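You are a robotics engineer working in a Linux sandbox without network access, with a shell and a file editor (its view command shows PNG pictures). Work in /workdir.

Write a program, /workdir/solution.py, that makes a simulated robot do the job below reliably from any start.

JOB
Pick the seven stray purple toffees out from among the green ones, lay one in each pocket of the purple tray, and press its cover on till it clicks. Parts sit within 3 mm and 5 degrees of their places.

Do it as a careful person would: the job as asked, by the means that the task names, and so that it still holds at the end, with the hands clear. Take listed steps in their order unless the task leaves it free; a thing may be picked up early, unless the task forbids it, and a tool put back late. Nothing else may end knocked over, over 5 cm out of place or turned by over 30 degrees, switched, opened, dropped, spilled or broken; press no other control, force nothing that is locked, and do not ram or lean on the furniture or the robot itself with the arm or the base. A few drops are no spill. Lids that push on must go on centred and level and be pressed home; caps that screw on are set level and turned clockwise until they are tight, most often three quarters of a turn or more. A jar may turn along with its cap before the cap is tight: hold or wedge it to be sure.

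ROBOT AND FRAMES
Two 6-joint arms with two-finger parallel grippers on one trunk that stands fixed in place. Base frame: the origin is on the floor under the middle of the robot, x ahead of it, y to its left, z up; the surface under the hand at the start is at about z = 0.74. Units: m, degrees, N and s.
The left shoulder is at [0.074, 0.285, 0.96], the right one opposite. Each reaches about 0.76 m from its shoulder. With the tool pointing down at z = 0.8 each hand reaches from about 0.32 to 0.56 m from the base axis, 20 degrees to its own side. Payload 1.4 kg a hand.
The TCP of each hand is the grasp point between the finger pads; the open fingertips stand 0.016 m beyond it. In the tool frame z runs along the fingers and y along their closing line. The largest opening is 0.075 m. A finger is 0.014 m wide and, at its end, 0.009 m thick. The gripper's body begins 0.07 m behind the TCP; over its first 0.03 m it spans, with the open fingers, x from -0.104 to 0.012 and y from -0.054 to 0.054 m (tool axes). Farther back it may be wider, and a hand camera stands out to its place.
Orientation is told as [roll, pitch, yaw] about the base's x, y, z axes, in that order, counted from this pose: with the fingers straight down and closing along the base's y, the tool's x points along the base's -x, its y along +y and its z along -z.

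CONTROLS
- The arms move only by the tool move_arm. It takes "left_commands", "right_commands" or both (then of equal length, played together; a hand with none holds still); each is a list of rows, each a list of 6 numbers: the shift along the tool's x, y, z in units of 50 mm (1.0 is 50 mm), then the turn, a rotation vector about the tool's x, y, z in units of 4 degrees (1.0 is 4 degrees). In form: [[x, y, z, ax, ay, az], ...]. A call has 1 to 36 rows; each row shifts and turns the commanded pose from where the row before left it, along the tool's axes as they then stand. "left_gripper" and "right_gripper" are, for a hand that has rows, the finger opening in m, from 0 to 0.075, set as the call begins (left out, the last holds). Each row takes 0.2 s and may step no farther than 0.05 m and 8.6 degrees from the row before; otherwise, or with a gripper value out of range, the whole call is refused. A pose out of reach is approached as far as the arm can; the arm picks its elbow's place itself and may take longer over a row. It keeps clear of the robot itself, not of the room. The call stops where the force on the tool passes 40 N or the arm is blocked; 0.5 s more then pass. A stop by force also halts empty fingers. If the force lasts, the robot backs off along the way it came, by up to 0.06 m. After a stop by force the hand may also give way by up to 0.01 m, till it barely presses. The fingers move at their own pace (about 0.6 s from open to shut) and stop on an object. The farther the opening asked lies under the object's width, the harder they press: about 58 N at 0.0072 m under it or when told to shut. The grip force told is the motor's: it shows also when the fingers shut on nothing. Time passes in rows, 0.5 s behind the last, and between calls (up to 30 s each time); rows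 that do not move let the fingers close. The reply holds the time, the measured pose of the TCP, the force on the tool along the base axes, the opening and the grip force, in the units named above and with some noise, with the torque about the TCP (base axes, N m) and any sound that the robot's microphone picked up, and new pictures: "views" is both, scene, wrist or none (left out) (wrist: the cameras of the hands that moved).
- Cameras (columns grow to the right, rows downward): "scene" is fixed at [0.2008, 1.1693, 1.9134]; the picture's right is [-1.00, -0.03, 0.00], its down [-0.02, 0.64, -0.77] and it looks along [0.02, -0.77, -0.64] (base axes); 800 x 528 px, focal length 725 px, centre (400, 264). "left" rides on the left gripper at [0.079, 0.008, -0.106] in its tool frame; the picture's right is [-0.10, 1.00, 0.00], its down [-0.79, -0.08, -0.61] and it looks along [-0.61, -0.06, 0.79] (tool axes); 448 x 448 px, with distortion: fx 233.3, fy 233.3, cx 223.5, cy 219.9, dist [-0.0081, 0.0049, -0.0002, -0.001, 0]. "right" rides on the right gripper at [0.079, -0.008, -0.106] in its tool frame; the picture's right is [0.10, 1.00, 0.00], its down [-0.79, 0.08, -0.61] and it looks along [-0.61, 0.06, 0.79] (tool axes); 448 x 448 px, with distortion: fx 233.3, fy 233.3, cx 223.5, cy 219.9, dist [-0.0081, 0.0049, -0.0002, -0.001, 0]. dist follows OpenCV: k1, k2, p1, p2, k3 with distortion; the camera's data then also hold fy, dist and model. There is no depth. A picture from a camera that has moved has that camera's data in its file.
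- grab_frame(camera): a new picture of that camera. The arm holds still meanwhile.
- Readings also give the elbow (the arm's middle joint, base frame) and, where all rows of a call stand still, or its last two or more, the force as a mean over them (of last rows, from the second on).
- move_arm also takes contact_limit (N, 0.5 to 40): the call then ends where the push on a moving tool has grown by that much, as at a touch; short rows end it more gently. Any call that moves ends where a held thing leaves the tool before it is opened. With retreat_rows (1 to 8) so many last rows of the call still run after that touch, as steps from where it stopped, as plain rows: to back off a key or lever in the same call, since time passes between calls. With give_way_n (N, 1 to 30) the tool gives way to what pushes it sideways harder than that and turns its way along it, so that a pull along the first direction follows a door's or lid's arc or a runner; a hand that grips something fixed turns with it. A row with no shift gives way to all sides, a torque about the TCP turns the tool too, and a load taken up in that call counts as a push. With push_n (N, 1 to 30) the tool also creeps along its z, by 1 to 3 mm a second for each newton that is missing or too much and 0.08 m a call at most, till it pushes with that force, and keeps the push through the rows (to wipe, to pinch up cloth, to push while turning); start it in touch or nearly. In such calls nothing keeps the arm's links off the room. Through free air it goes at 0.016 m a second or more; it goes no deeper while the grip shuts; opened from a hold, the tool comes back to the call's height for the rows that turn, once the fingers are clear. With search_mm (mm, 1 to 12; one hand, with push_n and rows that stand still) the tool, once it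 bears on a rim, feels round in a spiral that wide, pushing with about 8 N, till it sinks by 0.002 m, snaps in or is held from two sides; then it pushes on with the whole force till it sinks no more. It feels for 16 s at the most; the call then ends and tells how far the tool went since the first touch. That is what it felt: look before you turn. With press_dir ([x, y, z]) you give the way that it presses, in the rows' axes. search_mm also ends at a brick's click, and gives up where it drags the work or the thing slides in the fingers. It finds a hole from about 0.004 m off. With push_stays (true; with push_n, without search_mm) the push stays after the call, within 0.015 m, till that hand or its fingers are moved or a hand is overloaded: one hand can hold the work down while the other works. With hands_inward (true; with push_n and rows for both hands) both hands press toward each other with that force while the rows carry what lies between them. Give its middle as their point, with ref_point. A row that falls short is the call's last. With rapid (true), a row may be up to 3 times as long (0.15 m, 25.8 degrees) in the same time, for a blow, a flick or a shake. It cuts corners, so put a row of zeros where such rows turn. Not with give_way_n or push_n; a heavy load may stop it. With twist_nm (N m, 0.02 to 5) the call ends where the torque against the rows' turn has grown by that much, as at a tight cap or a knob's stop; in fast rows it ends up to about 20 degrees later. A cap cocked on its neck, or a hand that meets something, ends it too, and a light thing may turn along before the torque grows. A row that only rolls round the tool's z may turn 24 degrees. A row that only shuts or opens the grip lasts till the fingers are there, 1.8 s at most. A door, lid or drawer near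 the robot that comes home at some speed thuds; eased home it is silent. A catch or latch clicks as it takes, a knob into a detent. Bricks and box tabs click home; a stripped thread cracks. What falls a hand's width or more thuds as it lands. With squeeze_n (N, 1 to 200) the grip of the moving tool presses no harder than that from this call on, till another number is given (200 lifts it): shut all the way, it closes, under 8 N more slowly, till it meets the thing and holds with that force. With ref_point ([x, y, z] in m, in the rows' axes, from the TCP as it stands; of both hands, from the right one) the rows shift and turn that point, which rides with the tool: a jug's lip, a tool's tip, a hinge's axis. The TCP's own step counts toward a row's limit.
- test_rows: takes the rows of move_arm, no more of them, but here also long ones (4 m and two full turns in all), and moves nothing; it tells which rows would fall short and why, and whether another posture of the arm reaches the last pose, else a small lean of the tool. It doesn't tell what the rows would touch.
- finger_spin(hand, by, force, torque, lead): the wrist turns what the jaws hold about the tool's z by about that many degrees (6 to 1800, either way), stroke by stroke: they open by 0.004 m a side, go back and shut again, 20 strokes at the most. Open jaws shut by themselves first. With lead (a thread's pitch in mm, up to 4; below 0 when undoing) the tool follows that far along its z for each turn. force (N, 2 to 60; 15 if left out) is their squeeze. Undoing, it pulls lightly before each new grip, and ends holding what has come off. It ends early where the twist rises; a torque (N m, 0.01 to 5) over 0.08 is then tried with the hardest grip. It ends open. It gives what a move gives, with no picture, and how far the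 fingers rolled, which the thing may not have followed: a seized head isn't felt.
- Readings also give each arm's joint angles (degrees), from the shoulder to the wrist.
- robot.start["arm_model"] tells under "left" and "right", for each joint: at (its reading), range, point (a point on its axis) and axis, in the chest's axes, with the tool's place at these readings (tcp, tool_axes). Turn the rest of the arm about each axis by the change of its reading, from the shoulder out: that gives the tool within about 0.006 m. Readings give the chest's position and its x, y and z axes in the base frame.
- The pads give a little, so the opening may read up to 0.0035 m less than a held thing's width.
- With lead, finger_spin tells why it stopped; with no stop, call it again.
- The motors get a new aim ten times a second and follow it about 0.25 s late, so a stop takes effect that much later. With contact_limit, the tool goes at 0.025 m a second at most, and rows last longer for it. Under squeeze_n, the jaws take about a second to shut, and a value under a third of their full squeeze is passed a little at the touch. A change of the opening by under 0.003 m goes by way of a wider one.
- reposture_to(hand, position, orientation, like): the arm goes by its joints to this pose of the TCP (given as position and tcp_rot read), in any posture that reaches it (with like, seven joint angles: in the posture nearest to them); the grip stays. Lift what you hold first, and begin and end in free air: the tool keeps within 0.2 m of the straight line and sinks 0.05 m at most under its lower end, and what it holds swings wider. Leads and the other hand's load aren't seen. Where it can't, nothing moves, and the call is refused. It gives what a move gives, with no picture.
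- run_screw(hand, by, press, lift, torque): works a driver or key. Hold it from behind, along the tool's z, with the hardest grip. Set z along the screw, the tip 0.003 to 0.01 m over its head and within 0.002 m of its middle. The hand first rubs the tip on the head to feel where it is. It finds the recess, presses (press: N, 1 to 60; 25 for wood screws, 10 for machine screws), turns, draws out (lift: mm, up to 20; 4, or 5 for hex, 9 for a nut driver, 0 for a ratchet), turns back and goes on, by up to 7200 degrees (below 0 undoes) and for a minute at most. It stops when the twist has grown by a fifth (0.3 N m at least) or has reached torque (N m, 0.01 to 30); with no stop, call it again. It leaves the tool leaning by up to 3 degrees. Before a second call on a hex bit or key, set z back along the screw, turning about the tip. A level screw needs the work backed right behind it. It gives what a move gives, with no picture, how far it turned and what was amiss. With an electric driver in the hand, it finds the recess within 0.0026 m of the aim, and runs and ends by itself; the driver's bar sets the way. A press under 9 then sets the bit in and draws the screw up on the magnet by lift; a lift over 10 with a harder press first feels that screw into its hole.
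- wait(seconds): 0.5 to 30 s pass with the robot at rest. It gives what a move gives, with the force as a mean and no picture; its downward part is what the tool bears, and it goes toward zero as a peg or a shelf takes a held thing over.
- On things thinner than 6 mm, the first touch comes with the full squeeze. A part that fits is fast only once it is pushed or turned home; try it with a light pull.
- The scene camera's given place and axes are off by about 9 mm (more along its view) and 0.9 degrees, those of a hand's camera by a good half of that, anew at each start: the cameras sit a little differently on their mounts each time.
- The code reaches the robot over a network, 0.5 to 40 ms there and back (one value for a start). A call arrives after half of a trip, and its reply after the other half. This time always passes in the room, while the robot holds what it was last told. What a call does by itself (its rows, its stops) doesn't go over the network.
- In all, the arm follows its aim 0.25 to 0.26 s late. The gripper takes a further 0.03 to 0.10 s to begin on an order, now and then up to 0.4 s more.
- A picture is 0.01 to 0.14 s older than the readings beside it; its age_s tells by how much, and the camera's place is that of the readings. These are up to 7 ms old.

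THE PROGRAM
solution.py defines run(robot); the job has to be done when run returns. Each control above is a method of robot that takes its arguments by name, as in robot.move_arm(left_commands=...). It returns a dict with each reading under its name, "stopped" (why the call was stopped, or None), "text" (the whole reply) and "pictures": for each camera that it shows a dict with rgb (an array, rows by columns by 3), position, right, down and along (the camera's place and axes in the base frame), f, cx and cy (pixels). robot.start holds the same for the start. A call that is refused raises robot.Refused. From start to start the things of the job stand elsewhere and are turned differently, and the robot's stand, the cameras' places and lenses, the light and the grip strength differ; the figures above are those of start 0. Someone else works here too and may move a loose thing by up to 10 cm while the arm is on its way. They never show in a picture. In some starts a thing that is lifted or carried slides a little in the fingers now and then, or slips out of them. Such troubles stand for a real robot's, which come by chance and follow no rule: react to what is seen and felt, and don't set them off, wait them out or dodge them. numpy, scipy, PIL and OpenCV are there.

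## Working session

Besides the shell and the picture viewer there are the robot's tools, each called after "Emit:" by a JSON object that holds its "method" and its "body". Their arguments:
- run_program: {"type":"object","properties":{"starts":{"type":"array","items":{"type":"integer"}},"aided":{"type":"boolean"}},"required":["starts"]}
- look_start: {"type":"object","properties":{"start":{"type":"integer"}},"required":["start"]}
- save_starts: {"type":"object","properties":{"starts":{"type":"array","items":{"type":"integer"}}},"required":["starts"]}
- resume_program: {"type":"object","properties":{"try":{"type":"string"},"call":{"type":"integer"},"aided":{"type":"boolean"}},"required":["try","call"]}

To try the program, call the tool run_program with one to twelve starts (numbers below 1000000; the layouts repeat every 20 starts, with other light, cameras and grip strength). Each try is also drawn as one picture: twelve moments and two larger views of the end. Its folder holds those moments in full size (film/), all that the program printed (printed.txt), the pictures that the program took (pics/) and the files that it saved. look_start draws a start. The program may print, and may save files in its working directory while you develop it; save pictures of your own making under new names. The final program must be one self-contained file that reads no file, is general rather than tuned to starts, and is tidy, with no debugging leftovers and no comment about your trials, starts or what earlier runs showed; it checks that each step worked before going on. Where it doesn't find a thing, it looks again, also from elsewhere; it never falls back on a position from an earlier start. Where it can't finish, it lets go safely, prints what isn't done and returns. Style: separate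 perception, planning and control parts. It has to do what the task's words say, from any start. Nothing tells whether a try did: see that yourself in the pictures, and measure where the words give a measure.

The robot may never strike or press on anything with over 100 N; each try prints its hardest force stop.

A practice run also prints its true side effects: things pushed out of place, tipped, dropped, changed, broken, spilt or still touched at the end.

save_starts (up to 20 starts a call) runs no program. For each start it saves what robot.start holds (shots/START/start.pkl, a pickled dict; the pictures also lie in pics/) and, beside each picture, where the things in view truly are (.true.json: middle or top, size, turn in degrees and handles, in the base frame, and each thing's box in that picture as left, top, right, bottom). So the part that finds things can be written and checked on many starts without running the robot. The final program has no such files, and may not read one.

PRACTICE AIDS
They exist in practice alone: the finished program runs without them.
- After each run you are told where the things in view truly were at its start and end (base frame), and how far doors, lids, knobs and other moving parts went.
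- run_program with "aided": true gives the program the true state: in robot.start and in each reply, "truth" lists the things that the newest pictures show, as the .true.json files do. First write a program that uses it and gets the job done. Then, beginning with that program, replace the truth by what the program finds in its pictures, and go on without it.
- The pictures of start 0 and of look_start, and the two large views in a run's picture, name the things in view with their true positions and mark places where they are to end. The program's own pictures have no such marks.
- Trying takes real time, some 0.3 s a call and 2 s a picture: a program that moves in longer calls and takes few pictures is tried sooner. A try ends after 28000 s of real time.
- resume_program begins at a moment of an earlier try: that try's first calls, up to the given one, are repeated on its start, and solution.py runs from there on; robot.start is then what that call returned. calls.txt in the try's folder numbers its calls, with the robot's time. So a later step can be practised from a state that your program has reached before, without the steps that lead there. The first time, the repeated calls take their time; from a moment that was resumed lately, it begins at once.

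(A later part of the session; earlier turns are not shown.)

```bash
cd /workdir; cat dev/p2.py
```

```text
# ------------------------------------------------------------------ planning

LIFT = 64 * MM              # takes a toffee from the bin's floor over its rim
TIP_ABOVE_BASE = 3.5 * MM   # how far the fingertips stay above a toffee's underside
RELEASE_OPENING, SLIDING_OPENING = 37 * MM, 12 * MM
HOOK_SLACK = 11 * MM        # how far short of an edge the fingers come down to draw it
LONGEST_DRAW = 37 * MM      # how far the tray or the bin may be drawn out from under the plate

# The tool's pose in the thing's frame as it grips, and as it comes down, which is tilted next to a wall.
Grip = namedtuple("Grip", "tool entry opening cost")
Move = namedtuple("Move", "cost toffee grip place")
Draw = namedtuple("Draw", "tool shift")


class Kinematics:
    """The arm's joints as the robot describes them."""

    def __init__(self, start, side):
        model = start["arm_model"][side]
        self.used = [i for i, axis in enumerate(model["axis"]) if np.any(axis)]
        chest = pose(np.array(start["chest axes"]).T, start["chest position"])
        self.at = np.array(model["at"])[self.used] * DEG
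        self.limits = np.array(model["range"])[self.used] * DEG + (3 * DEG, -3 * DEG)
        self.limits[2, 0] = max(self.limits[2, 0], 25 * DEG)
        self.points = transform(chest, np.array(model["point"])[self.used])
        axes = np.array(model["axis"])[self.used] @ chest[:3, :3].T
        self.axes = axes / np.linalg.norm(axes, axis=1)[:, None]
        self.tool = chest @ pose(orthonormal(np.array(model["tool_axes"]).T), model["tcp"])

    def bearing(self, pos):
        return np.arctan2(pos[1] - self.points[0, 1], pos[0] - self.points[0, 0])

    def distance(self, pos):
        return np.linalg.norm(pos[:2] - self.points[0, :2])

    def forward(self, joints):
        frame, points, axes = np.eye(4), [], []
        for turn, point, axis in zip(rotation(self.axes * (joints - self.at)[:, None]), self.points, self.axes):
            points.append(transform(frame, point))
            axes.append(frame[:3, :3] @ axis)
            frame = frame @ pose(turn, point - turn @ point)
        frame = frame @ self.tool
        return frame, np.vstack([np.cross(axes, frame[:3, 3] - points).T, np.transpose(axes)])

    def solve(self, goal):
        """Joint angles that reach the goal with some room to spare, or None."""
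        bearing = self.bearing(goal[:3, 3])
        roll = wrap(bearing - yaw_of(goal @ pose(FINGERS_DOWN)))
        if abs(roll) > np.abs(self.limits[5]).max() + 15 * DEG:
            return None
        joints = np.array([bearing * np.sign(self.axes[0, 2]), 0.6, 1.7, 0.9, np.pi / 2,
                           roll * np.sign(self.axes[5] @ self.tool[:3, 2])])
        weight = np.array([1, 1, 1, 0.2, 0.2, 0.2])
        for _ in range(14):
            joints = np.clip(joints, *self.limits.T)
            frame, jac = self.forward(joints)
            error, jac = weight * gap(frame, goal), jac * weight[:, None]
            if np.linalg.norm(error) < 2e-5:
                return joints
            step = np.linalg.solve(jac.T @ jac + 1e-5 * np.eye(6), jac.T @ error)
            joints = joints + step * min(1, 0.5 / np.abs(step).max())
        return None


def body_points(tool, opening):
    """The outer corners of the gripper and its camera."""
    jaw = opening / 2 / MM
    corners = ((7, jaw + 18, 0), (12, max(jaw + 26, 35), -70), (-60, max(jaw + 26, 45), -70), (-104, 36, -70),
               (29, 10, -90), (95, 15, -100))
    return transform(tool, np.array([(x, side * y, z) for side in (-1, 1) for x, y, z in corners]) * MM)


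def clears_plate(tool, opening):
    """Whether the hand keeps clear of the robot's own plate, with some room for steering."""
    corners = body_points(tool, opening)
    return not np.any((corners[:, 0] < PLATE_X + 7 * MM) & (corners[:, 2] < PLATE_Z + 4 * MM))


def grip_on(heading, lean, tip_height, along=0.0):
    """The tool's pose in a thing's frame, along being towards the side away from the camera.

    tip_height is how far the fingers' lowest corner stays above the thing's origin.
    """
    drop = FINGER_REACH * np.cos(lean) + FINGER_HALF_WIDTH * abs(np.sin(lean))
    offset = along - 10 * MM * np.sin(lean)
    return tool_pose((offset * np.cos(heading), offset * np.sin(heading), tip_height + drop), heading, lean)


FINGER_EDGES = np.array([(x, y, z) for first, last, thickness, z in FINGER_STEPS
                         for x in np.linspace(first, last, (last - first) // 7 + 1) for y in (0, thickness)]) * MM


def finger_points(tool, opening):
    """Points on the fingers' lower edges."""
    one = FINGER_EDGES + (0, opening / 2, 0)
    return transform(tool, np.vstack([one, one * (1, -1, 1)]))


def entries(heading, lean, along):
    """One grip on a toffee with all the ways to come down to it: narrower, or tilted sideways about the fingertips."""
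    tool = grip_on(heading * DEG, lean * DEG, TIP_ABOVE_BASE - TOFFEE_HALF[2], along * MM)
    pivot = pose(pos=(0, 0, FINGER_REACH - 5 * MM))
    cost = 0.2 * abs(lean + 8) + 0.3 * max(lean - 8, 0) + 0.15 * abs(along)
    grips = []
    for tilt, (opening, tightness) in product((0, 5, -5, 9, -9, 14, -14), ((42, 0), (38, 2), (35.5, 5))):
        entry = tool @ pivot @ pose(rotation([tilt * DEG, 0, 0])) @ inverse(pivot)
        lowest = finger_points(entry, opening * MM)[:, 2].min() + TOFFEE_HALF[2]
        entry = shifted(entry, z=max(2 * MM - lowest, 0)) if tilt else tool
        grips.append(Grip(tool, entry, opening * MM, cost + tightness + 0.35 * abs(tilt) + (tilt != 0)))
    return grips


GRIPS = [entries(*choice) for choice in product((90, -90), (-10, -5, -15, 0, 8, 16, 24), (0, -5, 5, -10, 10, -15, 15))]
GRIP_FINGERS = np.array([[finger_points(grip.entry, grip.opening) for grip in row] for row in GRIPS])
GRIP_COSTS = np.array([[grip.cost for grip in row] for row in GRIPS])


def ranked_grips(toffee, surroundings, wanted_room=5 * MM):
    """Grips whose fingers fit between walls and neighbours, best first. A neighbour gives way to a light touch."""
    fingers = transform(toffee, GRIP_FINGERS)
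    wall, neighbour = surroundings.from_walls(fingers), surroundings.from_toffees(fingers) + 2 * MM
    costs = GRIP_COSTS + (2 * np.maximum(wanted_room - wall, 0) + 1.5 * np.maximum(wanted_room - neighbour, 0)) / MM
    costs[np.minimum(wall, neighbour) < 0.5 * MM] = np.inf
    grips = [row[cost.argmin()]._replace(cost=cost.min()) for row, cost in zip(GRIPS, costs) if cost.min() < np.inf]
    return sorted((grip for grip in grips if surroundings.clears_stand(body_points(toffee @ grip.entry, grip.opening))),
                  key=lambda grip: grip.cost)


def can_take(hand, toffee, grip):
    return hand.can_work_at(toffee @ grip.entry, grip.opening) and (
        grip.entry is grip.tool or hand.can_work_at(toffee @ grip.tool, 35 * MM))


def can_grip(hand, toffee):
    """Whether the hand could grip the toffee if it lay alone."""
    return any(can_take(hand, toffee, row[0]) for row in GRIPS)


def sight_cost(hand, tool):
    """Grows as the hand's camera nears the plate's edge."""
    return 0.6 * max(8 * MM - hand.past_plate(tool), 0) / MM


def plan_move(hand, toffee, grips, places, has_room=lambda tool: True):
    """The cheapest way to take the toffee to one of the places, which are given as (cost, pose); or None."""
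    grips = [grip for grip in grips if can_take(hand, toffee, grip)]
    moves = [Move(grip.cost + cost + sight_cost(hand, way @ grip.tool), toffee, grip, way)
             for grip, (cost, place) in product(grips, places) for way in both_ways(place)]
    for move in sorted(moves, key=lambda move: move.cost):
        tool = move.place @ move.grip.tool
        if has_room(tool) and hand.can_work_at(tool, RELEASE_OPENING):
            return move
    return None


def best_place(hand, tool, places, opening):
    """The cheapest of the places, turned either way, that the hand can take its load to; or None."""
    ways = [(cost + sight_cost(hand, way @ tool), way) for cost, place in places for way in both_ways(place)]
    for _, way in sorted(ways, key=lambda pair: pair[0]):
        if hand.reaches(way @ tool, opening) and hand.past_plate(way @ tool) > -10 * MM:
            return way
    return None


TOFFEE_FOOT = with_z(np.vstack([rectangle_points(TOFFEE_HALF[:2], 6 * MM, 1 * MM)[0], [(0, 0), (0, 0.015), (0, -0.015)]]))


def clear_places(surroundings, taker, takers_bin, pockets):
    """Places in the bin, in its frame, from which the taker can bring a toffee to a pocket; as (cost, pose)."""
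    points = np.vstack([TOFFEE_FOOT, with_z(rectangle_points(np.array([30, 14]) * MM, 7 * MM, 0)[0])])
    spots = np.array(list(product(range(-110, 111, 5), range(-85, 91, 5), (0,)))) * MM
    scored = []
    for yaw in np.arange(0, 180, 15) * DEG:
        place = flat_pose(0, 0, LYING_Z - TABLE_Z, yaw)
        rooms = surroundings.room(transform(surroundings.bin, transform(place, points) + spots[:, None]))
        for spot, room in zip(spots[rooms > 0], rooms[rooms > 0]):
            scored.append((min(room, 12 * MM) - 0.03 * taker.arm.distance(transform(takers_bin, spot)), shifted(place, *spot)))
    tried, places = [], []
    for _, place in sorted(scored, key=lambda pair: -pair[0]):
        if len(tried) < 14 and all(apart(place, other) > 25 * MM or abs(wrap(yaw_of(place) - yaw_of(other), np.pi)) > 40 * DEG
                                   for other in tried):
            tried.append(place)
            grips = ranked_grips(surroundings.bin @ place, surroundings, 8 * MM)[:12]
            moves = [plan_move(taker, shifted(takers_bin @ place, x, y), grips, pockets) for x, y in ((-0.008, 0), (0.008, 0.008))]
            if None not in moves:
                places.append((max(move.cost for move in moves), place))
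    return places


def presses_on(hand, toffee):
    """The poses in which the hand can set its fingertips on the toffee's back."""
    presses = [toffee @ grip_on(heading * DEG, lean * DEG, TOFFEE_HALF[2])
               for lean, heading in product((-10, 0, 10, 20), (0, 180, 90, -90))]
    return [press for press in presses if hand.reaches(press, SLIDING_OPENING) and hand.reaches(shifted(press, z=LIFT), SLIDING_OPENING)]


def plan_slide(hand, surroundings, grippers):
    """A press on a toffee and a shift to where one of the grippers can take it well; or None."""
    def has_room(press):
        return (surroundings.from_walls(finger_points(press, SLIDING_OPENING)) > 1 * MM
                and surroundings.clears_stand(body_points(press, SLIDING_OPENING)))

    toffee, shifts = surroundings.toffee, []
    foot = transform(toffee, TOFFEE_FOOT)
    for shift in np.array(list(product(range(-42, 43, 7), range(-42, 43, 7), (0,)))) * MM:
        swept = foot + shift * np.array([0.33, 0.66, 1])[:, None, None]
        pushed = -surroundings.from_toffees(swept).min()
        if pushed < 8 * MM and surroundings.from_walls(swept[-1]) > 2 * MM and np.linalg.norm(shift) > 9 * MM:
            shifts.append((0.15 * np.linalg.norm(shift) / MM + max(pushed / MM + 2, 0), *shift[:2]))
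    presses = [press for press in presses_on(hand, toffee)
               if has_room(press) and surroundings.from_toffees(finger_points(press, SLIDING_OPENING)) > -1.5 * MM]
    best, least = None, np.inf
    for cost, x, y in sorted(shifts)[:40]:
        there = shifted(toffee, x, y)
        ends = (press for press in presses if has_room(shifted(press, x, y)) and hand.reaches(shifted(press, x, y), SLIDING_OPENING))
        press = next(ends, None) if cost < least else None
        for grip in [] if press is None else ranked_grips(there, surroundings, 7 * MM)[:25]:
            if cost + grip.cost < least and any(can_take(gripper, shifted(there, x=-4 * MM), grip) for gripper in grippers):
                best, least = Draw(press, np.array([x, y])), cost + grip.cost
    return best


def free_run(frame, half, direction, cover, wanted):
    """How much of the wanted way a thing can be drawn before it meets the cover."""
    border, covers_border = (with_z(rectangle_points(size, 5 * MM, 0)[0]) for size in (half, COVER_HALF[:2]))
    for way in np.arange(0, wanted, MM):
        there = shifted(frame, *direction * way)
        if min(beyond(cover, COVER_HALF[:2], transform(there, border)).min(),
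               beyond(there, half, transform(cover, covers_border)).min()) < 5 * MM:
            return way
    return wanted


def plan_tray_draw(hand, tray, pockets, cover, wanted):
    """The shut fingers in the middle one of these pockets, and the shift with which they draw the tray forward."""
    pocket = min(pockets, key=lambda pocket: abs(pocket[1, 3] - tray[1, 3]) - 0.3 * pocket[0, 3])
    pocket = max(both_ways(pocket), key=lambda way: way[0, 1])
    forward = pocket[:2, 1]
    way = free_run(tray, TRAY_HALF, forward, cover, wanted)
    tool = pocket @ grip_on(90 * DEG, 0, 3 * MM - TOFFEE_HALF[2], POCKET_HALF[1] - FINGER_HALF_WIDTH - HOOK_SLACK)
    return Draw(tool, forward * (way + HOOK_SLACK)) if way > 4 * MM and hand.can_work_at(tool, 0) else None


def plan_bin_draw(hand, bin_pose, cover, wanted):
    """The shut fingers inside the bin's far wall, and the shift with which they draw it forward."""
    forward = bin_pose[:2, 1]
    way = free_run(bin_pose, BIN_HALF, forward, cover, wanted)
    for x, lean, heading in product((0, 0.03, -0.03), (0, 10, 20), (0, 180)):
        spot = bin_pose @ pose(pos=(x, BIN_HALF[1] - BIN_WALL - FINGER_STEPS[1][2] * MM - HOOK_SLACK, 0))
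        tool = spot @ grip_on(heading * DEG, lean * DEG, 28 * MM, -10 * MM)
        if way > 4 * MM and hand.can_work_at(tool, 0, 40 * MM) and hand.reaches(shifted(tool, *forward * (way + 2 * HOOK_SLACK)), 0):
            return Draw(tool, forward * (way + HOOK_SLACK))
    return None


def plan_pinch(hand, toffee):
    """The tool's pose in a seated toffee's frame with the fingertips beside it, just over the deck; or None."""
    over_deck = DECK_H - POCKET_FLOOR_H - TOFFEE_HALF[2] + 1 * MM
    for lean, along in ((-5, 0), (-10, 0), (0, 0), (-15, 0), (-15, 6), (8, 0), (-15, 12)):
        for heading in (90, -90):
            tool = grip_on(heading * DEG, lean * DEG, over_deck, along * MM)
            if hand.can_work_at(toffee @ tool, RELEASE_OPENING, 30 * MM) and hand.past_plate(toffee @ tool) > 3 * MM:
                return tool
    return None


def viewpoint(hand, target, distance, turns=(0, 25, 50, -25, 75, -50), leans=(0, 10, 20, 30), rise=0.4):
    """A pose that shows the target clear of the fingers and of the plate, or None.

    turns are from the arm's own direction, in degrees like the leans; rise is the
    tangent of the angle by which the target lies above the picture's middle.
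    """
    ray = np.array([0, -rise, 1]) / np.hypot(rise, 1)
    bearing = hand.arm.bearing(target)
    for turn, lean, farther in product(turns, leans, (0, 0.015, 0.03)):
        tool = tool_pose((0, 0, 0), bearing + np.sign(bearing) * turn * DEG, lean * DEG)
        tool[:3, 3] = target - transform(tool @ hand.eye.mount, ray * (distance + farther))
        camera = (tool @ hand.eye.mount)[:3, 3]
        past_plate = camera[0] + (target[0] - 0.035 - camera[0]) * (camera[2] - PLATE_Z) / (camera[2] - target[2])
        if past_plate > PLATE_X and tool[2, 3] > target[2] + 0.074 and hand.reaches(tool, 42 * MM):
            return tool
    return None


def plan_cover_grip(hand, cover, tray):
    """A grip on the handle, across it or else over its ends, and the cover's place to go with it."""
    home = shifted(tray, z=COVER_HOME_H)
    for headings, opening in (((90, -90), 34 * MM), ((0, 180), 66 * MM)):
        for lean, heading in product((-8, 0, 6, 12, 18, 24, 30), headings):
            tool = grip_on(heading * DEG, lean * DEG, 2 * COVER_HALF[2] + 4 * MM)
            if hand.can_work_at(cover @ tool, opening, 40 * MM) and best_place(hand, tool, [(0, home)], opening) is not None:
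                return Grip(tool, tool, opening, 0)
    return None


# ------------------------------------------------------------------- control

STILL = [0.0] * 6


class Setback(Exception):
    """A step didn't work; the job is taken up again from a new look."""


@dataclass
class Load:
    """What a hand carries."""

    tool: np.ndarray        # the tool's pose in the thing's frame
    taken_at: np.ndarray    # the tool's pose when it gripped
    first_print: np.ndarray = None      # a toffee's print as it looked then


@dataclass
class Seated:
    """A toffee in a pocket."""

    pose: np.ndarray        # in the tray's frame
    first_print: np.ndarray


class Hand:
    """Moves one arm, in poses as its eye believes them to be."""

    def __init__(self, robot, side):
        self.robot, self.side = robot, side
        self.arm = Kinematics(robot.start, side)
        self.reply = robot.start
        self.command = self.reading()
        self.eye = Eye(inverse(self.reading()) @ View(robot.start["pictures"][side]).pose)
        self.interrupted = False
        self.sounds = []
        self.load = None

    def read(self, name):
        return self.reply[self.side + "_" + name]

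    def reading(self):
        turn = Rotation.from_euler("xyz", self.read("tcp_rot"), degrees=True).as_matrix()
        return pose(turn @ FINGERS_DOWN, self.read("position"))

    def pose(self):
        reading = self.reading()
        return moved(reading, self.eye.offset(self.arm.bearing(reading[:3, 3])))

    def holds(self):
        return self.read("width") > 8 * MM and self.read("grasp_force") > 4

    def as_read(self, goal):
        return moved(goal, -self.eye.offset(self.arm.bearing(goal[:3, 3])))

    def reaches(self, goal, opening):
        command = self.as_read(goal)
        return clears_plate(command, opening) and self.arm.solve(command) is not None

    def past_plate(self, goal):
        """How far the camera would stand out beyond the plate's edge; behind it, the plate hides the work."""
        return (goal @ self.eye.mount)[0, 3] - PLATE_X

    def can_work_at(self, goal, opening, lift=LIFT):
        return self.past_plate(goal) > -3 * MM and self.reaches(goal, opening) and self.reaches(shifted(goal, z=lift), opening)

    def send(self, rows, **options):
        self.reply = self.robot.move_arm(**{self.side + "_commands": rows}, **options)
        self.sounds.append(str(self.reply.get("heard", "")))

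    def play(self, path, opening=None, rest=0, look=True, **options):
        """Run through the commanded poses, wait for the soft arm to stop swinging, then take a picture."""
        rows = []
        for before, after in zip([self.command] + path, path):
            step = inverse(before) @ after
            rows.append(np.r_[step[:3, 3] / 0.05, rotvec(step[:3, :3]) / (4 * DEG)].tolist())
        if opening is not None:
            options[self.side + "_gripper"] = float(np.clip(opening, 0, FULL_OPENING))
        self.send(rows + [STILL] * rest, **options)
        self.interrupted = bool(self.reply["stopped"]) or any("out of reach" in key for key in self.reply)
        if self.interrupted:
            self.command = self.reading()
        elif path:
            self.command = path[-1]
        for _ in range(5):
            before = self.reading()
            self.send([STILL], views="wrist" if look else "none")
            if np.linalg.norm(gap(before, self.reading())[:3]) < 0.7 * MM:
                break
        if look:
            reading = self.reading()
            self.eye.take(self.reply["pictures"][self.side], reading, self.arm.bearing(reading[:3, 3]))

    def straight(self, command, step=0.035, **options):
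        way = gap(self.command, command)
        count = int(max(np.linalg.norm(way[:3]) / step, np.linalg.norm(way[3:]) / (7 * DEG))) + 1
        path = [moved(self.command, way * (i + 1) / count) for i in range(count)]
        self.follow(path, **options)

    def follow(self, path, **options):
        while len(path) > 30:
            self.play(path[:30], **dict(options, look=False))
            if self.interrupted:
                return self.play([], **dict(options, rest=1))
            path = path[30:]
        self.play(path, **options)

    def go(self, goal, **options):
        self.straight(self.as_read(goal), **options)

    def nudge(self, six, **options):
        """Move the command by so much, which also works off the joints' friction."""
        self.straight(moved(self.command, np.asarray(six, float)), **options)

    def rise(self, height, **options):
        self.straight(pose(self.command[:3, :3], self.command[:3, 3] * (1, 1, 0)
                           + (0, 0, self.reading()[2, 3] + height)), step=0.02, **options)

    def draw(self, shift):
        """Move so far on the level against a friction that holds the soft arm back, then ease off."""
        def trailing():
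            return gap(self.reading(), self.command)[:2]

        at_first, goal = trailing(), self.reading()[:2, 3] + shift
        for _ in range(6):
            rest = goal - self.reading()[:2, 3]
            if rest @ shift < 1.5 * MM * np.linalg.norm(shift) or np.linalg.norm(trailing() - at_first) > 25 * MM:
                break
            self.nudge(np.r_[rest, 0, 0, 0, 0], step=0.005, look=False)
        self.nudge(np.r_[at_first - trailing(), 0, 0, 0, 0], step=0.005, look=False)

    def grip(self, opening, rest=3, **options):
        self.play([], opening=opening, rest=rest, **options)

    def swing(self, goal, **options):
        """Go by the joints, which keeps clear of their limits, and never dip below the ends."""
        command = self.as_read(goal)
        first = np.array(self.read("joint angles"))[self.arm.used] * DEG
        last = self.arm.solve(command)
        if last is None:
            return self.straight(command, **options)
        lowest = min(self.command[2, 3], command[2, 3])
        fine = [self.arm.forward(first + (last - first) * share)[0] for share in np.linspace(0, 1, 21)]
        ways = np.array([gap(a, b) for a, b in zip(fine, fine[1:])])
        count = int(20 * max(np.linalg.norm(ways[:, :3], axis=1).max() / 0.033,
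                             np.linalg.norm(ways[:, 3:], axis=1).max() / (7 * DEG))) + 1
        path = [self.arm.forward(first + (last - first) * i / count)[0] for i in range(count)]
        path = [shifted(frame, z=max(lowest - frame[2, 3], 0)) for frame in path] + [command]
        start = gap(self.command, path[1])
        near = np.linalg.norm(start[:3]) < 0.048 and np.linalg.norm(start[3:]) < 8.3 * DEG
        self.follow(path[1:] if near else [moved(self.command, start / 2)] + path[1:], **options)

    def steer(self, aim, good_enough, tries=7):
        """Nudge towards the pose that aim() reads from the newest picture; True once it is there."""
        trailing = gap(self.reading(), self.command)[:3]
        for attempt in range(tries + 1):
            goal = aim()
            error = gap(self.pose(), goal)
            dbg('steer', error / ([MM] * 3 + [DEG] * 3))
            if good_enough(inverse(goal) @ self.pose()):
                return True
            held_back = np.linalg.norm(gap(self.reading(), self.command)[:3] - trailing) > 12 * MM
            if attempt == tries or held_back or (attempt > 1 and self.interrupted):
                return False
            self.nudge(error * (1 if np.linalg.norm(error[:3]) > 4 * MM else 0.8), step=0.008)
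```

```bash
cd /workdir; sed -n 1,330p dev/p3.py
```

```text
def within(x, y, z, turn):
    """A test for steer: the tool is no farther off than this along and about its own axes."""
    return lambda off: (np.abs(off[:3, 3]) < (x, y, z)).all() and np.linalg.norm(rotvec(off[:3, :3])) < turn


def check(condition, what):
    if not condition:
        raise Setback(what)


def need(found, what):
    check(found is not None, what)
    return found


class Job:
    """The steps of the job, each checked before the next."""

    LEFT_ENTRY = tool_pose((0.32, 0.15, 0.95), -30 * DEG, 10 * DEG)
    PARKED = {"left": tool_pose((0.28, 0.40, 0.98), 0), "right": tool_pose((0.32, -0.38, 0.95), 0)}
    TRAY_LOOKOUTS = [(0.28, -0.33), (0.31, -0.52), (0.3, -0.15), (0.45, -0.35), (0.33, 0.0), (0.45, -0.55)]
    LOOKOUTS = list(product((0.27, 0.42), (-0.55, -0.4, -0.25, -0.1, 0.05, 0.17)))
    COVER_LOOKOUTS = [(0.52, -0.3), (0.5, -0.5), (0.4, -0.3), (0.5, -0.12), (0.3, -0.35), (0.35, -0.55), (0.35, 0.0)]

    def __init__(self, robot):
        self.left, self.right = Hand(robot, "left"), Hand(robot, "right")
        self.active = self.left
        self.tray = None
        self.empty = set()      # the numbers of the pockets that were seen to be empty
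        self.seated = {}        # the toffees in the pockets, by their numbers
        self.bins = {}          # the bin's pose as each hand saw it last
        self.tray_drawn, self.bin_drawn = 0.0, False
        self.loose = []         # the other purple toffees; their poses, like the next ones, are in the bin's frame
        self.tried = []         # a toffee's pose for each turn that it has had
        self.failed = []        # the poses of the tool in which grips failed

    # The hands

    def work_with(self, hand):
        """Get the other hand out of the way and this one ready."""
        if hand is not self.active:
            if self.active is self.left and self.left.pose()[2, 3] < 0.93:
                self.left.swing(self.LEFT_ENTRY, look=False)
            self.active.swing(self.PARKED[self.active.side], look=False)
            self.active = hand
            if hand is self.left:
                hand.swing(self.LEFT_ENTRY, look=False)
        if not hand.eye.calibrated:
            self.calibrate(hand)
        return hand

    def calibrate(self, hand):
        """Find the fingertips against the bare table until two pictures agree."""
        inwards = 1 if hand is self.right else -1
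        mounts = []
        for y, yaw, lean in ((0.2, 0, 20), (0.25, 10, 25), (0.15, 20, 20), (0.3, -15, 15), (0.1, 25, 25), (0.2, 35, 30),
                             (0.35, 0, 10), (0.3, -30, 20)):
            hand.swing(tool_pose((0.44, -inwards * y, 0.94), inwards * yaw * DEG, lean * DEG), opening=FULL_OPENING)
            mount = find_fingertips(hand.eye.view, hand.eye.mount, hand.read("width"))
            dbg('mount', None if mount is None else mount[:3, 3] / MM)
            if mount is None:
                continue
            for earlier in mounts:
                if np.linalg.norm(gap(earlier, mount)[:3]) < 1.2 * MM:
                    hand.eye.mount, hand.eye.calibrated = moved(earlier, gap(earlier, mount) / 2), True
                    return
            mounts.append(mount)
        raise Setback(f"the {hand.side} fingertips don't show clearly")

    def check_hold(self, hand):
        """Make sure that the load is still there, and note how it sits in the fingers now."""
        check(hand.holds(), "the load slipped out")
        if hand.past_plate(hand.pose()) > -5 * MM:
            load, guess = hand.load, hand.pose() @ inverse(hand.load.tool)
            thing = follow_held_cover(hand.eye, guess) if load.first_print is None else follow_held_toffee(hand.eye, guess, load.first_print)
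            load.tool = inverse(need(thing, "the load has shifted")) @ hand.pose()

    def release(self, hand):
        hand.grip(hand.read("width") + 6.5 * MM, look=False)
        hand.load = None
        hand.rise(LIFT, look=False)

    def set_down(self, hand, tool):
        """Lower the load from above this pose of the tool until it lies, and let go."""
        hand.go(shifted(tool, z=20 * MM), look=False)
        hand.nudge(gap(hand.pose(), shifted(tool, z=-1 * MM)), step=0.008, look=False)
        self.release(hand)

    def recover(self, setback):
        """Put back what is held, and get the hand up out of the way."""
        print("Trying again:", setback)
        hand = self.active
        if hand.holds() and hand.load is not None:
            hand.rise(max(hand.load.taken_at[2, 3] + LIFT - hand.pose()[2, 3], 0), look=False)
            hand.swing(shifted(hand.load.taken_at, z=LIFT), look=False)
            self.set_down(hand, hand.load.taken_at)
        elif hand.holds():
            self.release(hand)
        hand.load = None
        if hand.pose()[2, 3] < 0.82:
            hand.rise(0.835 - hand.pose()[2, 3], look=False)

    # Looking

    def look_at(self, hand, target, distance, **options):
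        """Take a picture of the target; False if there is no pose for it."""
        tool = viewpoint(self.work_with(hand), np.asarray(target), distance, **options)
        if tool is not None:
            hand.swing(tool, opening=None if hand.load else 4 * MM)
        return tool is not None

    def locate_tray(self):
        last_seen = [] if self.tray is None else [self.tray[:2, 3]]
        for x, y in last_seen + self.TRAY_LOOKOUTS:
            if self.look_at(self.right, (x, y, TABLE_Z), 0.3, leans=(-15, -5, 5, 15, 25)):
                tray = find_tray(self.right.eye, (x, y), 0.2)
                if tray is not None:
                    self.tray = tray
                    return
        raise Setback("the tray is not to be seen")

    def follow_seated(self, number):
        """Bring a seated toffee's pose up to date by the newest picture; False if it doesn't show."""
        seated = self.seated[number]
        toffee = follow_seated_toffee(self.right.eye, self.tray @ seated.pose, seated.first_print)
        if toffee is not None:
            seated.pose = inverse(self.tray) @ toffee
            dbg('OFFSET', number, self.off_centre(number) / [MM, MM, DEG])
        return toffee is not None

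    def judge_pocket(self, number):
        """Note what the newest picture shows in the pocket; False if that is unclear."""
        pocket, eye = self.tray @ SEATS[number], self.right.eye
        if is_bare(eye, pocket):
            self.empty.add(number)
            self.seated.pop(number, None)
            return True
        self.empty.discard(number)
        toffee = None if number in self.seated else find_seated_toffee(eye, pocket)
        if toffee is not None:
            self.seated[number] = Seated(inverse(self.tray) @ toffee, wrapper_print(eye, toffee))
        return number in self.seated and self.follow_seated(number)

    def inspect_tray(self):
        """Look into every pocket, from elsewhere too if one is unclear. Returns the toffees that lie loose on the tray."""
        if self.tray is None:
            self.locate_tray()
        unclear = list(range(len(SEATS)))
        for attempt, leans in enumerate(((-15, -10, -5, 0, 10), (-20, -15, -5, 5), (-5, 5, 15), (10, 20, 0))):
            target = self.tray @ SEATS[unclear[attempt % len(unclear)]] if len(unclear) < len(SEATS) else self.tray
            check(self.look_at(self.right, target[:3, 3], 0.245, leans=leans, rise=0.4), "the tray is out of reach")
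            tray = follow_tray(self.right.eye, self.tray)
            if tray is None:
                self.locate_tray()
                continue
            self.tray = tray
            unclear = [number for number in unclear if not self.judge_pocket(number)]
            dbg('POCKETS', sorted(self.empty), sorted(self.seated), unclear)
            if not unclear:
                break
        seated = [self.tray @ toffee.pose for toffee in self.seated.values()]
        return [toffee for toffee in find_toffees(self.right.eye, self.tray[:3, 3], 0.13, TABLE_Z + DECK_H + 4 * MM)
                if all(apart(toffee, other) > 15 * MM or toffee[2, 3] > other[2, 3] + 11 * MM for other in seated)]

    def pockets(self):
        """The empty pockets as (cost, pose). Those nearest the plate come first, since fewer grips suit them."""
        poses = sorted((self.tray @ SEATS[number] for number in self.empty), key=lambda pocket: pocket[0, 3])
        return [(80 * (pocket[0, 3] - poses[0][0, 3]), pocket) for pocket in poses]

    def note_toffees(self, found):
        for toffee in found:
            toffee = inverse(self.bins[self.right]) @ toffee
            self.loose = [other for other in self.loose if apart(other, toffee) > 25 * MM] + [toffee]

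    def locate_bin(self):
        """Search for the bin, beginning where it was last seen or else beside the tray."""
        likely = self.bins.get(self.right, shifted(self.tray, 0.06, 0.32))[:2, 3]
        for x, y in [likely - (0, 0.04)] + sorted(self.LOOKOUTS, key=lambda spot: np.linalg.norm(spot - likely))[:8]:
            if self.look_at(self.right, (x, y, LYING_Z), 0.3, rise=0.25):
                found = find_bin(self.right.eye, flat_pose(x, y + 0.04, TABLE_Z, -90 * DEG), 0.15, 40 * DEG, three_walls)
                if found is not None:
                    self.bins[self.right] = found
                    return
        raise Setback("the bin is not to be seen")

    def bin_for(self, hand):
        return self.bins.get(hand, self.bins[self.right])

    def follow_bin(self, hand, reach=50 * MM):
        """Bring the bin's pose up to date by the hand's newest picture; False if too little of it shows."""
        found = find_bin(hand.eye, self.bin_for(hand), reach, 8 * DEG)
        if found is not None:
            self.bins[hand] = found
        return found is not None

    def survey(self, on_tray):
        """Look into the bin, then farther round, until as many loose toffees are known as there are pockets to fill."""
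        def look_over(centre, reach):
            self.note_toffees(toffee for toffee in find_toffees(self.right.eye, centre, reach)
                              if beyond(self.tray, TRAY_HALF, toffee[:3, 3]) > 0)

        self.locate_bin()
        self.loose = []
        self.note_toffees(on_tray)
        middle = self.bins[self.right][:3, 3]
        in_bin = [transform(self.bins[self.right], (x, y, 0))[:2] for x, y in ((-0.07, 0), (0.08, 0.04), (0.08, -0.05))]
        between = (middle[:2] + self.tray[:2, 3]) / 2
        look_over(middle, 0.25)
        for x, y in in_bin + sorted(self.LOOKOUTS, key=lambda spot: np.linalg.norm(spot - between)):
            if len(self.loose) + len(self.seated) >= len(SEATS):
                break
            if self.look_at(self.right, (x, y, LYING_Z), 0.28, rise=0.33):
                look_over(np.array([x, y]), 0.22)
        check(self.loose, "no more purple toffees are to be seen")

    def examine(self, hand, toffee):
        """A close look at a loose toffee and the room round it."""
        check(self.look_at(hand, (self.bin_for(hand) @ toffee)[:3, 3], 0.2, rise=0.36), "a toffee is out of reach")
        if beyond(np.eye(4), BIN_HALF, toffee[:3, 3]) < 0.06:
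            self.follow_bin(hand)
        toffee = self.bin_for(hand) @ toffee
        found = find_toffees(hand.eye, toffee[:3, 3], 45 * MM, toffee[2, 3])
        check(found, "a toffee is gone")
        toffee = flattened(min(found, key=lambda other: apart(other, toffee)))
        return Surroundings(hand.eye, self.bin_for(hand), self.tray, toffee[:3, 3], 0.11, toffee)

    def plan(self, hand, toffee, places, most, **options):
        """Examine the toffee and plan its move, shunning the grips that failed; None if it costs too much."""
        seen = self.examine(hand, toffee)
        failed = [seen.bin @ tool for tool in self.failed if apart(tool, toffee) < 40 * MM]
        grips = [grip._replace(cost=grip.cost + 5 * sum(np.linalg.norm(gap(seen.toffee @ grip.entry, tool)[3:]) < 7 * DEG for tool in failed))
                 for grip in ranked_grips(seen.toffee, seen, (5 + 2 * len(failed)) * MM)]
        move = plan_move(hand, seen.toffee, grips, places, **options)
        dbg('plan', hand.side, len(grips), most, None if move is None else f"cost {move.cost:.1f} grip {move.grip.cost:.1f} w {move.grip.opening} lean {np.arcsin(-move.grip.tool[2, 0]) / DEG:.0f} tilt {rotvec(move.grip.tool[:3, :3].T @ move.grip.entry[:3, :3])[0] / DEG:.0f} wall {seen.from_walls(finger_points(seen.toffee @ move.grip.entry, move.grip.opening)) / MM:.1f} nb {seen.from_toffees(finger_points(seen.toffee @ move.grip.entry, move.grip.opening)) / MM:.1f}")
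        return None if move is None or move.cost > most + 4 * len(failed) else move

    # Making room under the plate

    def draw_tray_out(self):
        """If empty pockets lie so near the plate that the camera can't see into them, draw the tray forward."""
        hand, pockets = self.right, [pocket for _, pocket in self.pockets()]
        if not pockets or pockets[0][0, 3] > PLATE_X + 57 * MM:
            return
        cover, wanted = self.locate_cover(), min(PLATE_X + 70 * MM - pockets[0][0, 3], LONGEST_DRAW)
        draw = plan_tray_draw(hand, self.tray, pockets, cover, min(wanted, LONGEST_DRAW - self.tray_drawn))
        dbg('tray draw', draw and draw.shift / MM)
        if draw is None:
            return
        hook = inverse(self.tray) @ draw.tool

        def aim(height, close=True):
            self.tray = need(follow_tray(hand.eye, self.tray, close), "the tray has moved")
            return shifted(self.tray @ hook, z=height)

        hand.swing(shifted(draw.tool, z=50 * MM), opening=2 * MM)
        hand.go(aim(15 * MM, close=False), step=0.015)
        check(hand.steer(lambda: aim(0), within(4 * MM, 4 * MM, 1.5 * MM, 3 * DEG)), "the fingers don't get into a pocket")
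        self.tray_drawn += np.linalg.norm(draw.shift) - HOOK_SLACK
        hand.draw(draw.shift)
        hand.rise(LIFT, look=False)
        self.tray = shifted(self.tray, *draw.shift * (1 - HOOK_SLACK / np.linalg.norm(draw.shift)))
        self.inspect_tray()

    def draw_bin_out(self):
        """If toffees lie so near the plate that no hand can grip them, draw the bin forward."""
        toffees = [self.bins[self.right] @ toffee for toffee in self.loose if beyond(np.eye(4), BIN_HALF, toffee[:3, 3]) < 0]
        hidden = [toffee[0, 3] for toffee in toffees if toffee[0, 3] < PLATE_X + 65 * MM
                  and not any(can_grip(hand, shifted(toffee, x=-4 * MM)) for hand in (self.right, self.left))]
        if self.bin_drawn or not hidden:
            return
        cover, wanted = self.locate_cover(), min(PLATE_X + 70 * MM - min(hidden), LONGEST_DRAW)
        for hand in (self.right, self.left):
            if plan_bin_draw(hand, self.bin_for(hand), cover, wanted) is not None:
                self.look_into_bin(hand)
                draw = need(plan_bin_draw(hand, self.bins[hand], cover, wanted), "the bin has moved")
                dbg('bin draw', hand.side, draw.shift / MM)
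                hand.swing(shifted(draw.tool, z=50 * MM), opening=2 * MM, look=False)
                hand.go(shifted(draw.tool, z=10 * MM), step=0.01, look=False)
                hand.nudge(gap(hand.pose(), draw.tool), step=0.005, look=False)
                self.bin_drawn = True
                hand.draw(draw.shift)
                hand.rise(50 * MM, look=False)
                self.bins = {hand: shifted(seen, *draw.shift * (1 - HOOK_SLACK / np.linalg.norm(draw.shift)))
                             for hand, seen in self.bins.items()}
                return

    def look_into_bin(self, hand):
        """What the hand sees in the whole bin."""
        middle = transform(self.bin_for(hand), (0.02, 0, LYING_Z - TABLE_Z))
        check(self.look_at(hand, middle, 0.27, rise=0.42) and self.follow_bin(hand, 90 * MM), "the bin has moved")
        return Surroundings(hand.eye, self.bins[hand], self.tray, middle, 0.17)

    # Toffees

    def pick(self, hand, move):
        """Take the toffee and lift it."""
        def aim(tool, height):
            nonlocal toffee
            toffee = flattened(need(follow_toffee(hand.eye, toffee), "a toffee is gone"))
            return shifted(toffee @ tool, z=height)

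        def reach_down(tool):
            if not hand.steer(lambda: aim(tool, 0), within(4 * MM, 2 * slack, 2 * MM, 4 * DEG), tries=3):
                check(gap(toffee @ tool, hand.pose())[2] < 3.5 * MM, "the fingers met something")

        toffee, grip = move.toffee, move.grip
        self.failed.append(inverse(self.bin_for(hand)) @ toffee @ grip.entry)
        slack = (grip.opening - 2 * TOFFEE_HALF[0]) / 4
        lined_up = within(3 * MM, min(slack, 1.8 * MM), 3 * MM, 2.5 * DEG)
        hand.swing(shifted(toffee @ grip.entry, z=LIFT), opening=grip.opening)
        hand.go(aim(grip.entry, 25 * MM), step=0.015)
        check(hand.steer(lambda: aim(grip.entry, 19 * MM), lined_up), "the hand won't settle")
        hand.steer(lambda: aim(grip.entry, 9 * MM), lined_up, tries=3)
        reach_down(grip.entry)
        if grip.entry is not grip.tool:
            hand.grip(34 * MM, rest=1, look=False)
            hand.nudge(gap(hand.pose(), toffee @ grip.tool), step=0.004)
            reach_down(grip.tool)
        hand.grip(0, rest=6, squeeze_n=20)
        check(hand.holds() and abs(hand.read("width") - 2 * TOFFEE_HALF[0]) < 3.5 * MM, "the grip missed")
        toffee = need(follow_toffee(hand.eye, toffee), "the grip missed")
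        hand.load = Load(inverse(toffee) @ hand.pose(), hand.pose(), wrapper_print(hand.eye, toffee))
        dbg('grip', hand.load.tool[:3, 3] / MM, 'planned', grip.tool[:3, 3] / MM)
        hand.rise(LIFT + 4 * MM)
        self.check_hold(hand)
        spot = self.failed.pop()
        self.tried = [other for other in self.tried if apart(other, spot) > 40 * MM]
```

```bash
cd /workdir; sed -n 330,609p dev/p3.py; cat dev/harness.py; cat dev/mk.sh dev/ov.sh dev/tr.sh
```

```text
    def aim_at_tray(self, place, height, close=True):
        """The right hand's pose that has its load this high above a place on the tray, by the newest picture."""
        self.check_hold(self.right)
        self.tray = need(follow_tray(self.right.eye, self.tray, close), "the tray has moved")
        return shifted(self.tray @ place @ self.right.load.tool, z=height)

    def misfit(self, place, points):
        """How far these points of the right hand's load are from where they belong on the tray."""
        return transform(inverse(self.tray @ place) @ self.right.pose() @ inverse(self.right.load.tool), points) - points

    def deliver(self, step):
        """Do a step that takes the load to the tray; while the load is still held, look for the tray and try again."""
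        for _ in range(2):
            try:
                return step()
            except Setback as setback:
                check(self.right.holds(), str(setback))
                print("Trying again:", setback)
                self.right.rise(max(0.835 - self.right.pose()[2, 3], 0), look=False)
                self.locate_tray()
        return step()

    def put_in_pocket(self):
        """Hold the toffee level over a pocket with the fingertips just clear of the deck, and let go."""
        hand, load = self.right, self.right.load
        pocket = need(best_place(hand, load.tool, self.pockets(), RELEASE_OPENING), "no empty pocket is within reach")
        place = inverse(self.tray) @ pocket
        number = min(self.empty, key=lambda number: apart(SEATS[number], place))

        def aim(extra=0.0, close=True):
            tool = self.aim_at_tray(place, 0, close)
            lowest = finger_points(tool, 2 * TOFFEE_HALF[0])[:, 2].min()
            return shifted(tool, z=max(TABLE_Z + DECK_H + 2 * MM - lowest, 2 * MM) + extra)

        def lined_up(tolerance):
            def test(off):
                misfit = self.misfit(place, np.array([(0, 0, 0), (0, TOFFEE_HALF[1], 0)]))
                turned = np.abs(misfit[1] - misfit[0]).max() / TOFFEE_HALF[1]
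                return np.abs(misfit[0, :2]).max() < tolerance and turned < 1.5 * DEG and abs(off[2, 3]) < 2 * tolerance
            return test

        stage = shifted(pocket @ load.tool, z=60 * MM)
        hand.swing(shifted(stage, x=max(25 * MM - hand.past_plate(stage), 0)))
        hand.go(aim(18 * MM, close=False), step=0.015)
        hand.steer(lambda: aim(8 * MM), lined_up(2 * MM), tries=3)
        check(hand.steer(aim, lined_up(1 * MM), tries=5) or hand.steer(aim, lined_up(1.6 * MM), tries=5),
              "the hand won't settle over the pocket")
        dbg('misfit', self.misfit(place, np.zeros(3)) / MM, 'way', yaw_of(place) / DEG, 'lean', np.arcsin(-load.tool[2, 0]) / DEG, 'tips', (finger_points(hand.pose(), 0.031)[:, 2].min() - 0.754) / MM)
        hand.grip(hand.read("width") + 6 * MM)
        hand.load = None
        self.empty.remove(number)
        self.seated[number] = Seated(place, load.first_print)
        self.tray = need(follow_tray(hand.eye, self.tray, close=True), "the tray has moved")
        dbg('RELEASED', number)
        landed = self.follow_seated(number)
        hand.rise(LIFT, look=False)
        check(landed, "a toffee doesn't show in its pocket")

    def fill_pocket(self, toffee, most):
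        """Take the toffee to an empty pocket with the right hand; False if there is no way that costs at most so much."""
        hand = self.right
        move = can_grip(hand, self.bins[hand] @ toffee) and self.plan(hand, toffee, self.pockets(), most)
        if move:
            self.pick(hand, move)
            self.deliver(self.put_in_pocket)
        return bool(move)

    def bring_nearer(self, hand, toffee, most):
        """Lay the toffee on a clear place where the right hand can grip it well; False if the hand can't."""
        def has_room(tool):
            return seen.room(finger_points(tool, RELEASE_OPENING)) > -1 * MM and seen.clears_stand(body_points(tool, RELEASE_OPENING))

        if not can_grip(hand, self.bin_for(hand) @ toffee):
            return False
        seen = self.look_into_bin(hand)
        places = clear_places(seen, self.right, self.bins[self.right], self.pockets())
        dbg('places', [(round(c), (p[:2, 3] / MM).round().astype(int).tolist(), round(yaw_of(p) / DEG)) for c, p in places])
        move = places and self.plan(hand, toffee, [(cost, seen.bin @ place) for cost, place in places], 2 * most, has_room=has_room)
        if not move:
            return False
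        place = inverse(seen.bin) @ move.place
        self.pick(hand, move)
        hand.swing(shifted(move.place @ move.grip.tool, z=LIFT + 4 * MM))
        self.check_hold(hand)
        check(self.follow_bin(hand, 30 * MM), "the bin has moved")
        self.set_down(hand, self.bins[hand] @ place @ hand.load.tool)
        self.loose.append(place)
        return True

    def slide_free(self, hand, toffee):
        """Draw the toffee to where it can be gripped, with the fingertips on its back; False if the hand can't."""
        if not presses_on(hand, self.bin_for(hand) @ toffee):
            return False
        seen = self.examine(hand, toffee)
        draw = plan_slide(hand, seen, (self.right, self.left))
        dbg('slide', hand.side, draw and draw.shift / MM)
        if draw is None:
            return False
        hand.swing(shifted(draw.tool, z=LIFT), opening=SLIDING_OPENING)
        found = follow_toffee(hand.eye, seen.toffee)
        check(found is not None or hand.past_plate(hand.pose()) < 0, "a toffee is gone")
        found = seen.toffee if found is None else flattened(found)
        press = found @ inverse(seen.toffee) @ draw.tool
        hand.go(shifted(press, z=12 * MM), look=False)
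        hand.nudge(gap(hand.pose(), shifted(press, z=-4.5 * MM)), step=0.005, look=False)
        hand.draw(draw.shift)
        hand.rise(LIFT, look=False)
        self.loose.append(inverse(seen.bin) @ shifted(found, *draw.shift))
        return True

    def turns_had(self, toffee):
        return sum(apart(toffee, other) < 35 * MM for other in self.tried)

    def move_on(self, toffee):
        """Take the toffee one step towards a pocket. One that is hard to grip waits until the easy ones have made room."""
        def grips(most):
            return [partial(self.fill_pocket, toffee, most), partial(self.bring_nearer, self.left, toffee, most),
                    partial(self.bring_nearer, self.right, toffee, most)]

        turn = self.turns_had(toffee)
        self.tried.append(toffee)
        slides = [partial(self.slide_free, hand, toffee) for hand in (self.right, self.left)]
        if turn > 0:
            steps = slides + grips(60) if turn % 3 == 0 else grips(24) + slides + grips(60)
            check(any(step() for step in steps), "there is no way to grip a toffee")
        elif not self.fill_pocket(toffee, 16):
            self.loose.append(toffee)

    def fill_tray(self):
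        """Bring loose toffees to the tray until a look shows one in every pocket."""
        for _ in range(4):
            on_tray = self.inspect_tray()
            if len(self.seated) == len(SEATS):
                return
            if not on_tray:
                self.draw_tray_out()
            self.survey(on_tray)
            self.draw_bin_out()
            for _ in range(20):
                if self.loose and self.empty:
                    self.loose.sort(key=lambda toffee: (self.turns_had(toffee), self.right.arm.distance(
                        (self.bins[self.right] @ toffee)[:3, 3])))
                    dbg('NEXT', (self.bins[self.right] @ self.loose[0])[:3, 3] / MM, yaw_of(self.bins[self.right] @ self.loose[0]) / DEG, self.turns_had(self.loose[0]))
                    self.move_on(self.loose.pop(0))
        raise Setback("the tray doesn't get full")

    def off_centre(self, number):
        """A seated toffee's shift across and along its pocket, and its turn."""
        off = inverse(SEATS[number]) @ self.seated[number].pose
        return np.r_[off[:2, 3], wrap(yaw_of(off), np.pi)]

    def askew(self, shift, turn):
        return [number for number in self.seated
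                if np.linalg.norm(self.off_centre(number)[:2]) > shift or abs(self.off_centre(number)[2]) > turn]

    def centre_toffee(self, number):
        """Pinch a seated toffee lightly and shift it to the middle of its pocket."""
        hand, seated = self.right, self.seated[number]
        pinch = need(plan_pinch(hand, self.tray @ seated.pose), "a pocket is out of reach")
        seat = max(both_ways(SEATS[number]), key=lambda way: way[:3, 0] @ seated.pose[:3, 0])

        def toffee(close=True):
            self.tray = need(follow_tray(hand.eye, self.tray, close), "the tray has moved")
            check(self.follow_seated(number), "a toffee is gone")
            return self.tray @ seated.pose

        def centred():
            hold = inverse(toffee()) @ hand.pose()
            hold[2, 3] = pinch[2, 3]
            return self.tray @ seat @ hold

        dbg('CENTRE', number)
        hand.swing(shifted(self.tray @ seated.pose @ pinch, z=45 * MM), opening=RELEASE_OPENING)
        hand.go(shifted(toffee(close=False) @ pinch, z=12 * MM), step=0.015)
        hand.steer(lambda: shifted(toffee() @ pinch, z=7 * MM), within(3 * MM, 1.5 * MM, 3 * MM, 2 * DEG), tries=3)
        hand.steer(lambda: toffee() @ pinch, within(3 * MM, 1.5 * MM, 0.8 * MM, 2 * DEG), tries=5)
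        hand.grip(25 * MM, rest=6, squeeze_n=3)
        hand.steer(centred, within(0.7 * MM, 0.9 * MM, 3 * MM, 2 * DEG), tries=6)
        hand.grip(RELEASE_OPENING - 2 * MM, rest=4)
        toffee()
        hand.rise(LIFT, look=False)

    def centre_toffees(self):
        for shift in (0.9 * MM, 2.2 * MM, 2.4 * MM):
            self.fill_tray() if shift > 0.9 * MM else None
            askew = self.askew(shift, 3.5 * DEG)
            for number in askew:
                self.centre_toffee(number)
            if not askew:
                return
        self.fill_tray()

    # The cover

    def locate_cover(self):
        for x, y in self.COVER_LOOKOUTS:
            if self.look_at(self.right, (x, y, TABLE_Z + HANDLE_H), 0.24, rise=0.33):
                cover = find_cover(self.right.eye, (x, y), 0.2)
                if cover is not None:
                    return cover
        raise Setback("the cover is not to be seen")

    def take_cover(self, cover):
        """Grip the handle and lift."""
        hand = self.right
        grip = need(plan_cover_grip(hand, cover, self.tray), "the cover is out of reach")

        def above(height):
            def aim():
                nonlocal cover
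                cover = need(follow_cover(hand.eye, cover), "the cover has moved")
                return shifted(cover @ grip.tool, z=height)
            return aim

        hand.swing(shifted(cover @ grip.tool, z=40 * MM), opening=grip.opening)
        check(hand.steer(above(28 * MM), within(3 * MM, 2.5 * MM, 5 * MM, 2.5 * DEG)), "the hand won't settle")
        hand.nudge(gap(hand.pose(), cover @ grip.tool), step=0.01)
        hand.steer(above(0), within(2 * MM, 2 * MM, 2 * MM, 1.5 * DEG), tries=4)
        hand.grip(0, rest=6, squeeze_n=45)
        check(hand.holds(), "the grip missed the handle")
        cover = need(follow_cover(hand.eye, cover), "the grip missed the handle")
        hand.load = Load(inverse(cover) @ hand.pose(), hand.pose())
        hand.rise(45 * MM)
        self.check_hold(hand)

    def press_cover_on(self):
        hand = self.right
        home = need(best_place(hand, hand.load.tool, [(0, shifted(self.tray, z=COVER_HOME_H))], 30 * MM), "the tray is out of reach")
        place, rim = inverse(self.tray) @ home, underside(COVER_HALF * (1, 1, 0))

        def lined_up(_):
            off = self.misfit(place, rim)
            return np.abs(off[:, :2]).max() < 1.2 * MM and np.abs(off[:, 2] - 14 * MM).max() < 3.5 * MM

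        hand.swing(shifted(home @ hand.load.tool, z=55 * MM))
        hand.go(self.aim_at_tray(place, 26 * MM, close=False))
        hand.nudge(gap(hand.pose(), self.aim_at_tray(place, 14 * MM)), step=0.008)
        hand.steer(lambda: self.aim_at_tray(place, 14 * MM), lined_up)
        hand.sounds.clear()
        hand.nudge(gap(hand.pose(), shifted(self.tray @ place @ hand.load.tool, z=2 * MM)), step=0.004)
        for _ in range(8):
            self.aim_at_tray(place, 0)
            dbg('off', self.misfit(place, rim).ravel() / MM)
            clicked = any("snap" in sound or "click" in sound for sound in hand.sounds)
            hand.nudge((0, 0, -4 * MM, 0, 0, 0))
            if clicked:
                break
        hand.rise(-1 * MM, look=False)
        check(clicked, "the cover didn't click")
        self.release(hand)

    def close_tray(self):
        self.take_cover(self.locate_cover())
        self.deliver(self.press_cover_on)
        self.look_at(self.right, self.tray[:3, 3], 0.27, leans=(-10, 0, 10))

    def persist(self, step, tries):
        """Do the step, and after a setback begin it anew; True once it has worked."""
        for _ in range(tries):
            try:
                step()
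                return True
            except Setback as setback:
                self.recover(setback)
        return False

    def run(self):
        if not self.persist(self.fill_tray, 8):
            print("Not done:", len(SEATS) - len(self.seated), "pockets lack a toffee, and the cover is off.")
            return
        self.persist(self.centre_toffees, 3)
        if not self.persist(self.close_tray, 5):
            print("Not done: the cover is not pressed on.")
        else:
            print("Done.")


def run(robot):
    Job(robot).run()


import pickle as _pk, traceback as _tb
class _Spy:
    def __init__(s,r): s._r=r; s.start=r.start; s.Refused=r.Refused; s.log=[('start',{},r.start,'')]
    def __getattr__(s,n):
        f=getattr(s._r,n)
        def g(*a,**k):
            r=f(*a,**k); who='>'.join(x.name for x in _tb.extract_stack()[:-1] if x.filename==g.__code__.co_filename and x.name not in("run","play","send","straight","follow","fill_tray","close_tray","<lambda>","deliver"))
            s.log.append((n,k,r,who)); h='left' if 'left_commands' in k else 'right'
            if n!='test_rows' and h+'_position' in r and (k.get('views')=='wrist' or r['stopped'] or r.get('heard') or ('views' not in k and (not _looks() or any('reach' in a for a in r)))):
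                _tr.append(f"{len(s.log)-1} {r['time']} {who} {h[0]} {r[h+'_position']} {r[h+'_tcp_rot']} F{r[h+'_force']} w{r[h+'_width']} g{r[h+'_grasp_force']} {r['stopped'] or ''} {[(a,v) for a,v in r.items() if 'reach' in a or 'sound' in a or 'hear' in a] or ''}")
            return r
        return g
def _looks():
    import sys
    f=sys._getframe()
    while f is not None:
        if f.f_code.co_name=='play': return f.f_locals['look']
        f=f.f_back
_tr=[]
def dbg(*a): _tr.append('   # '+' '.join(str(np.round(x,2)) if isinstance(x,(np.ndarray,float)) else str(x) for x in a))
_run=run
def run(robot):
    spy=_Spy(robot); np.set_printoptions(suppress=True,linewidth=200)
    try: _run(spy)
    finally:
        _pk.dump(spy.log,open('log.pkl','wb')); open('trace.txt','w').write('\n'.join(_tr)+'\n')
_maps=[]
def dbg_map(s,blue,taken):
    import os
    if os.path.exists('calls.txt') or 'runs' in os.getcwd():
        _maps.append(0); im=np.dstack([np.clip(np.nan_to_num(blue)*200,0,255)]*3).astype('uint8'); im[...,2]=np.maximum(im[...,2],taken*140); cv2.imwrite(f'map{len(_maps):02d}.png',im)
#!/bin/bash
cd /workdir; cat dev/p1.py dev/p2.py ${1:-dev/p3.py} dev/harness.py > solution.py; cp solution.py dev/sol.py; python3 -m py_compile solution.py
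#!/bin/bash
# ov.sh RUN : overview
awk '/^[0-9]/{n=$1} /NEXT|# plan|# slide|draw|RELEASED|CENTRE|recover>rise|# places|POCKETS/{ if ($0 ~ /^[0-9]/) { if ($0 ~ /recover/) print n, "RECOVER"} else print n, $0}' /workdir/runs/$1/trace.txt | sed -E 's/np.float64//g; s/ +/ /g; s/# //; s/\[ /[/g' | cut -c1-${2:-120}
#!/bin/bash
# tr.sh RUN from to : compact trace between call numbers
awk -v a=$2 -v b=$3 '/^[0-9]/{on=($1>=a&&$1<=b)} on' /workdir/runs/$1/trace.txt | sed -E 's/fill_tray>|move_on>|<genexpr>>|close_tray>|>follow|>swing|fill_pocket>//g; s/ +/ /g; s/\[ /[/g; s/ \]/]/g; s/ F\[[^]]*\]/&/' | cut -c1-${4:-170}
```

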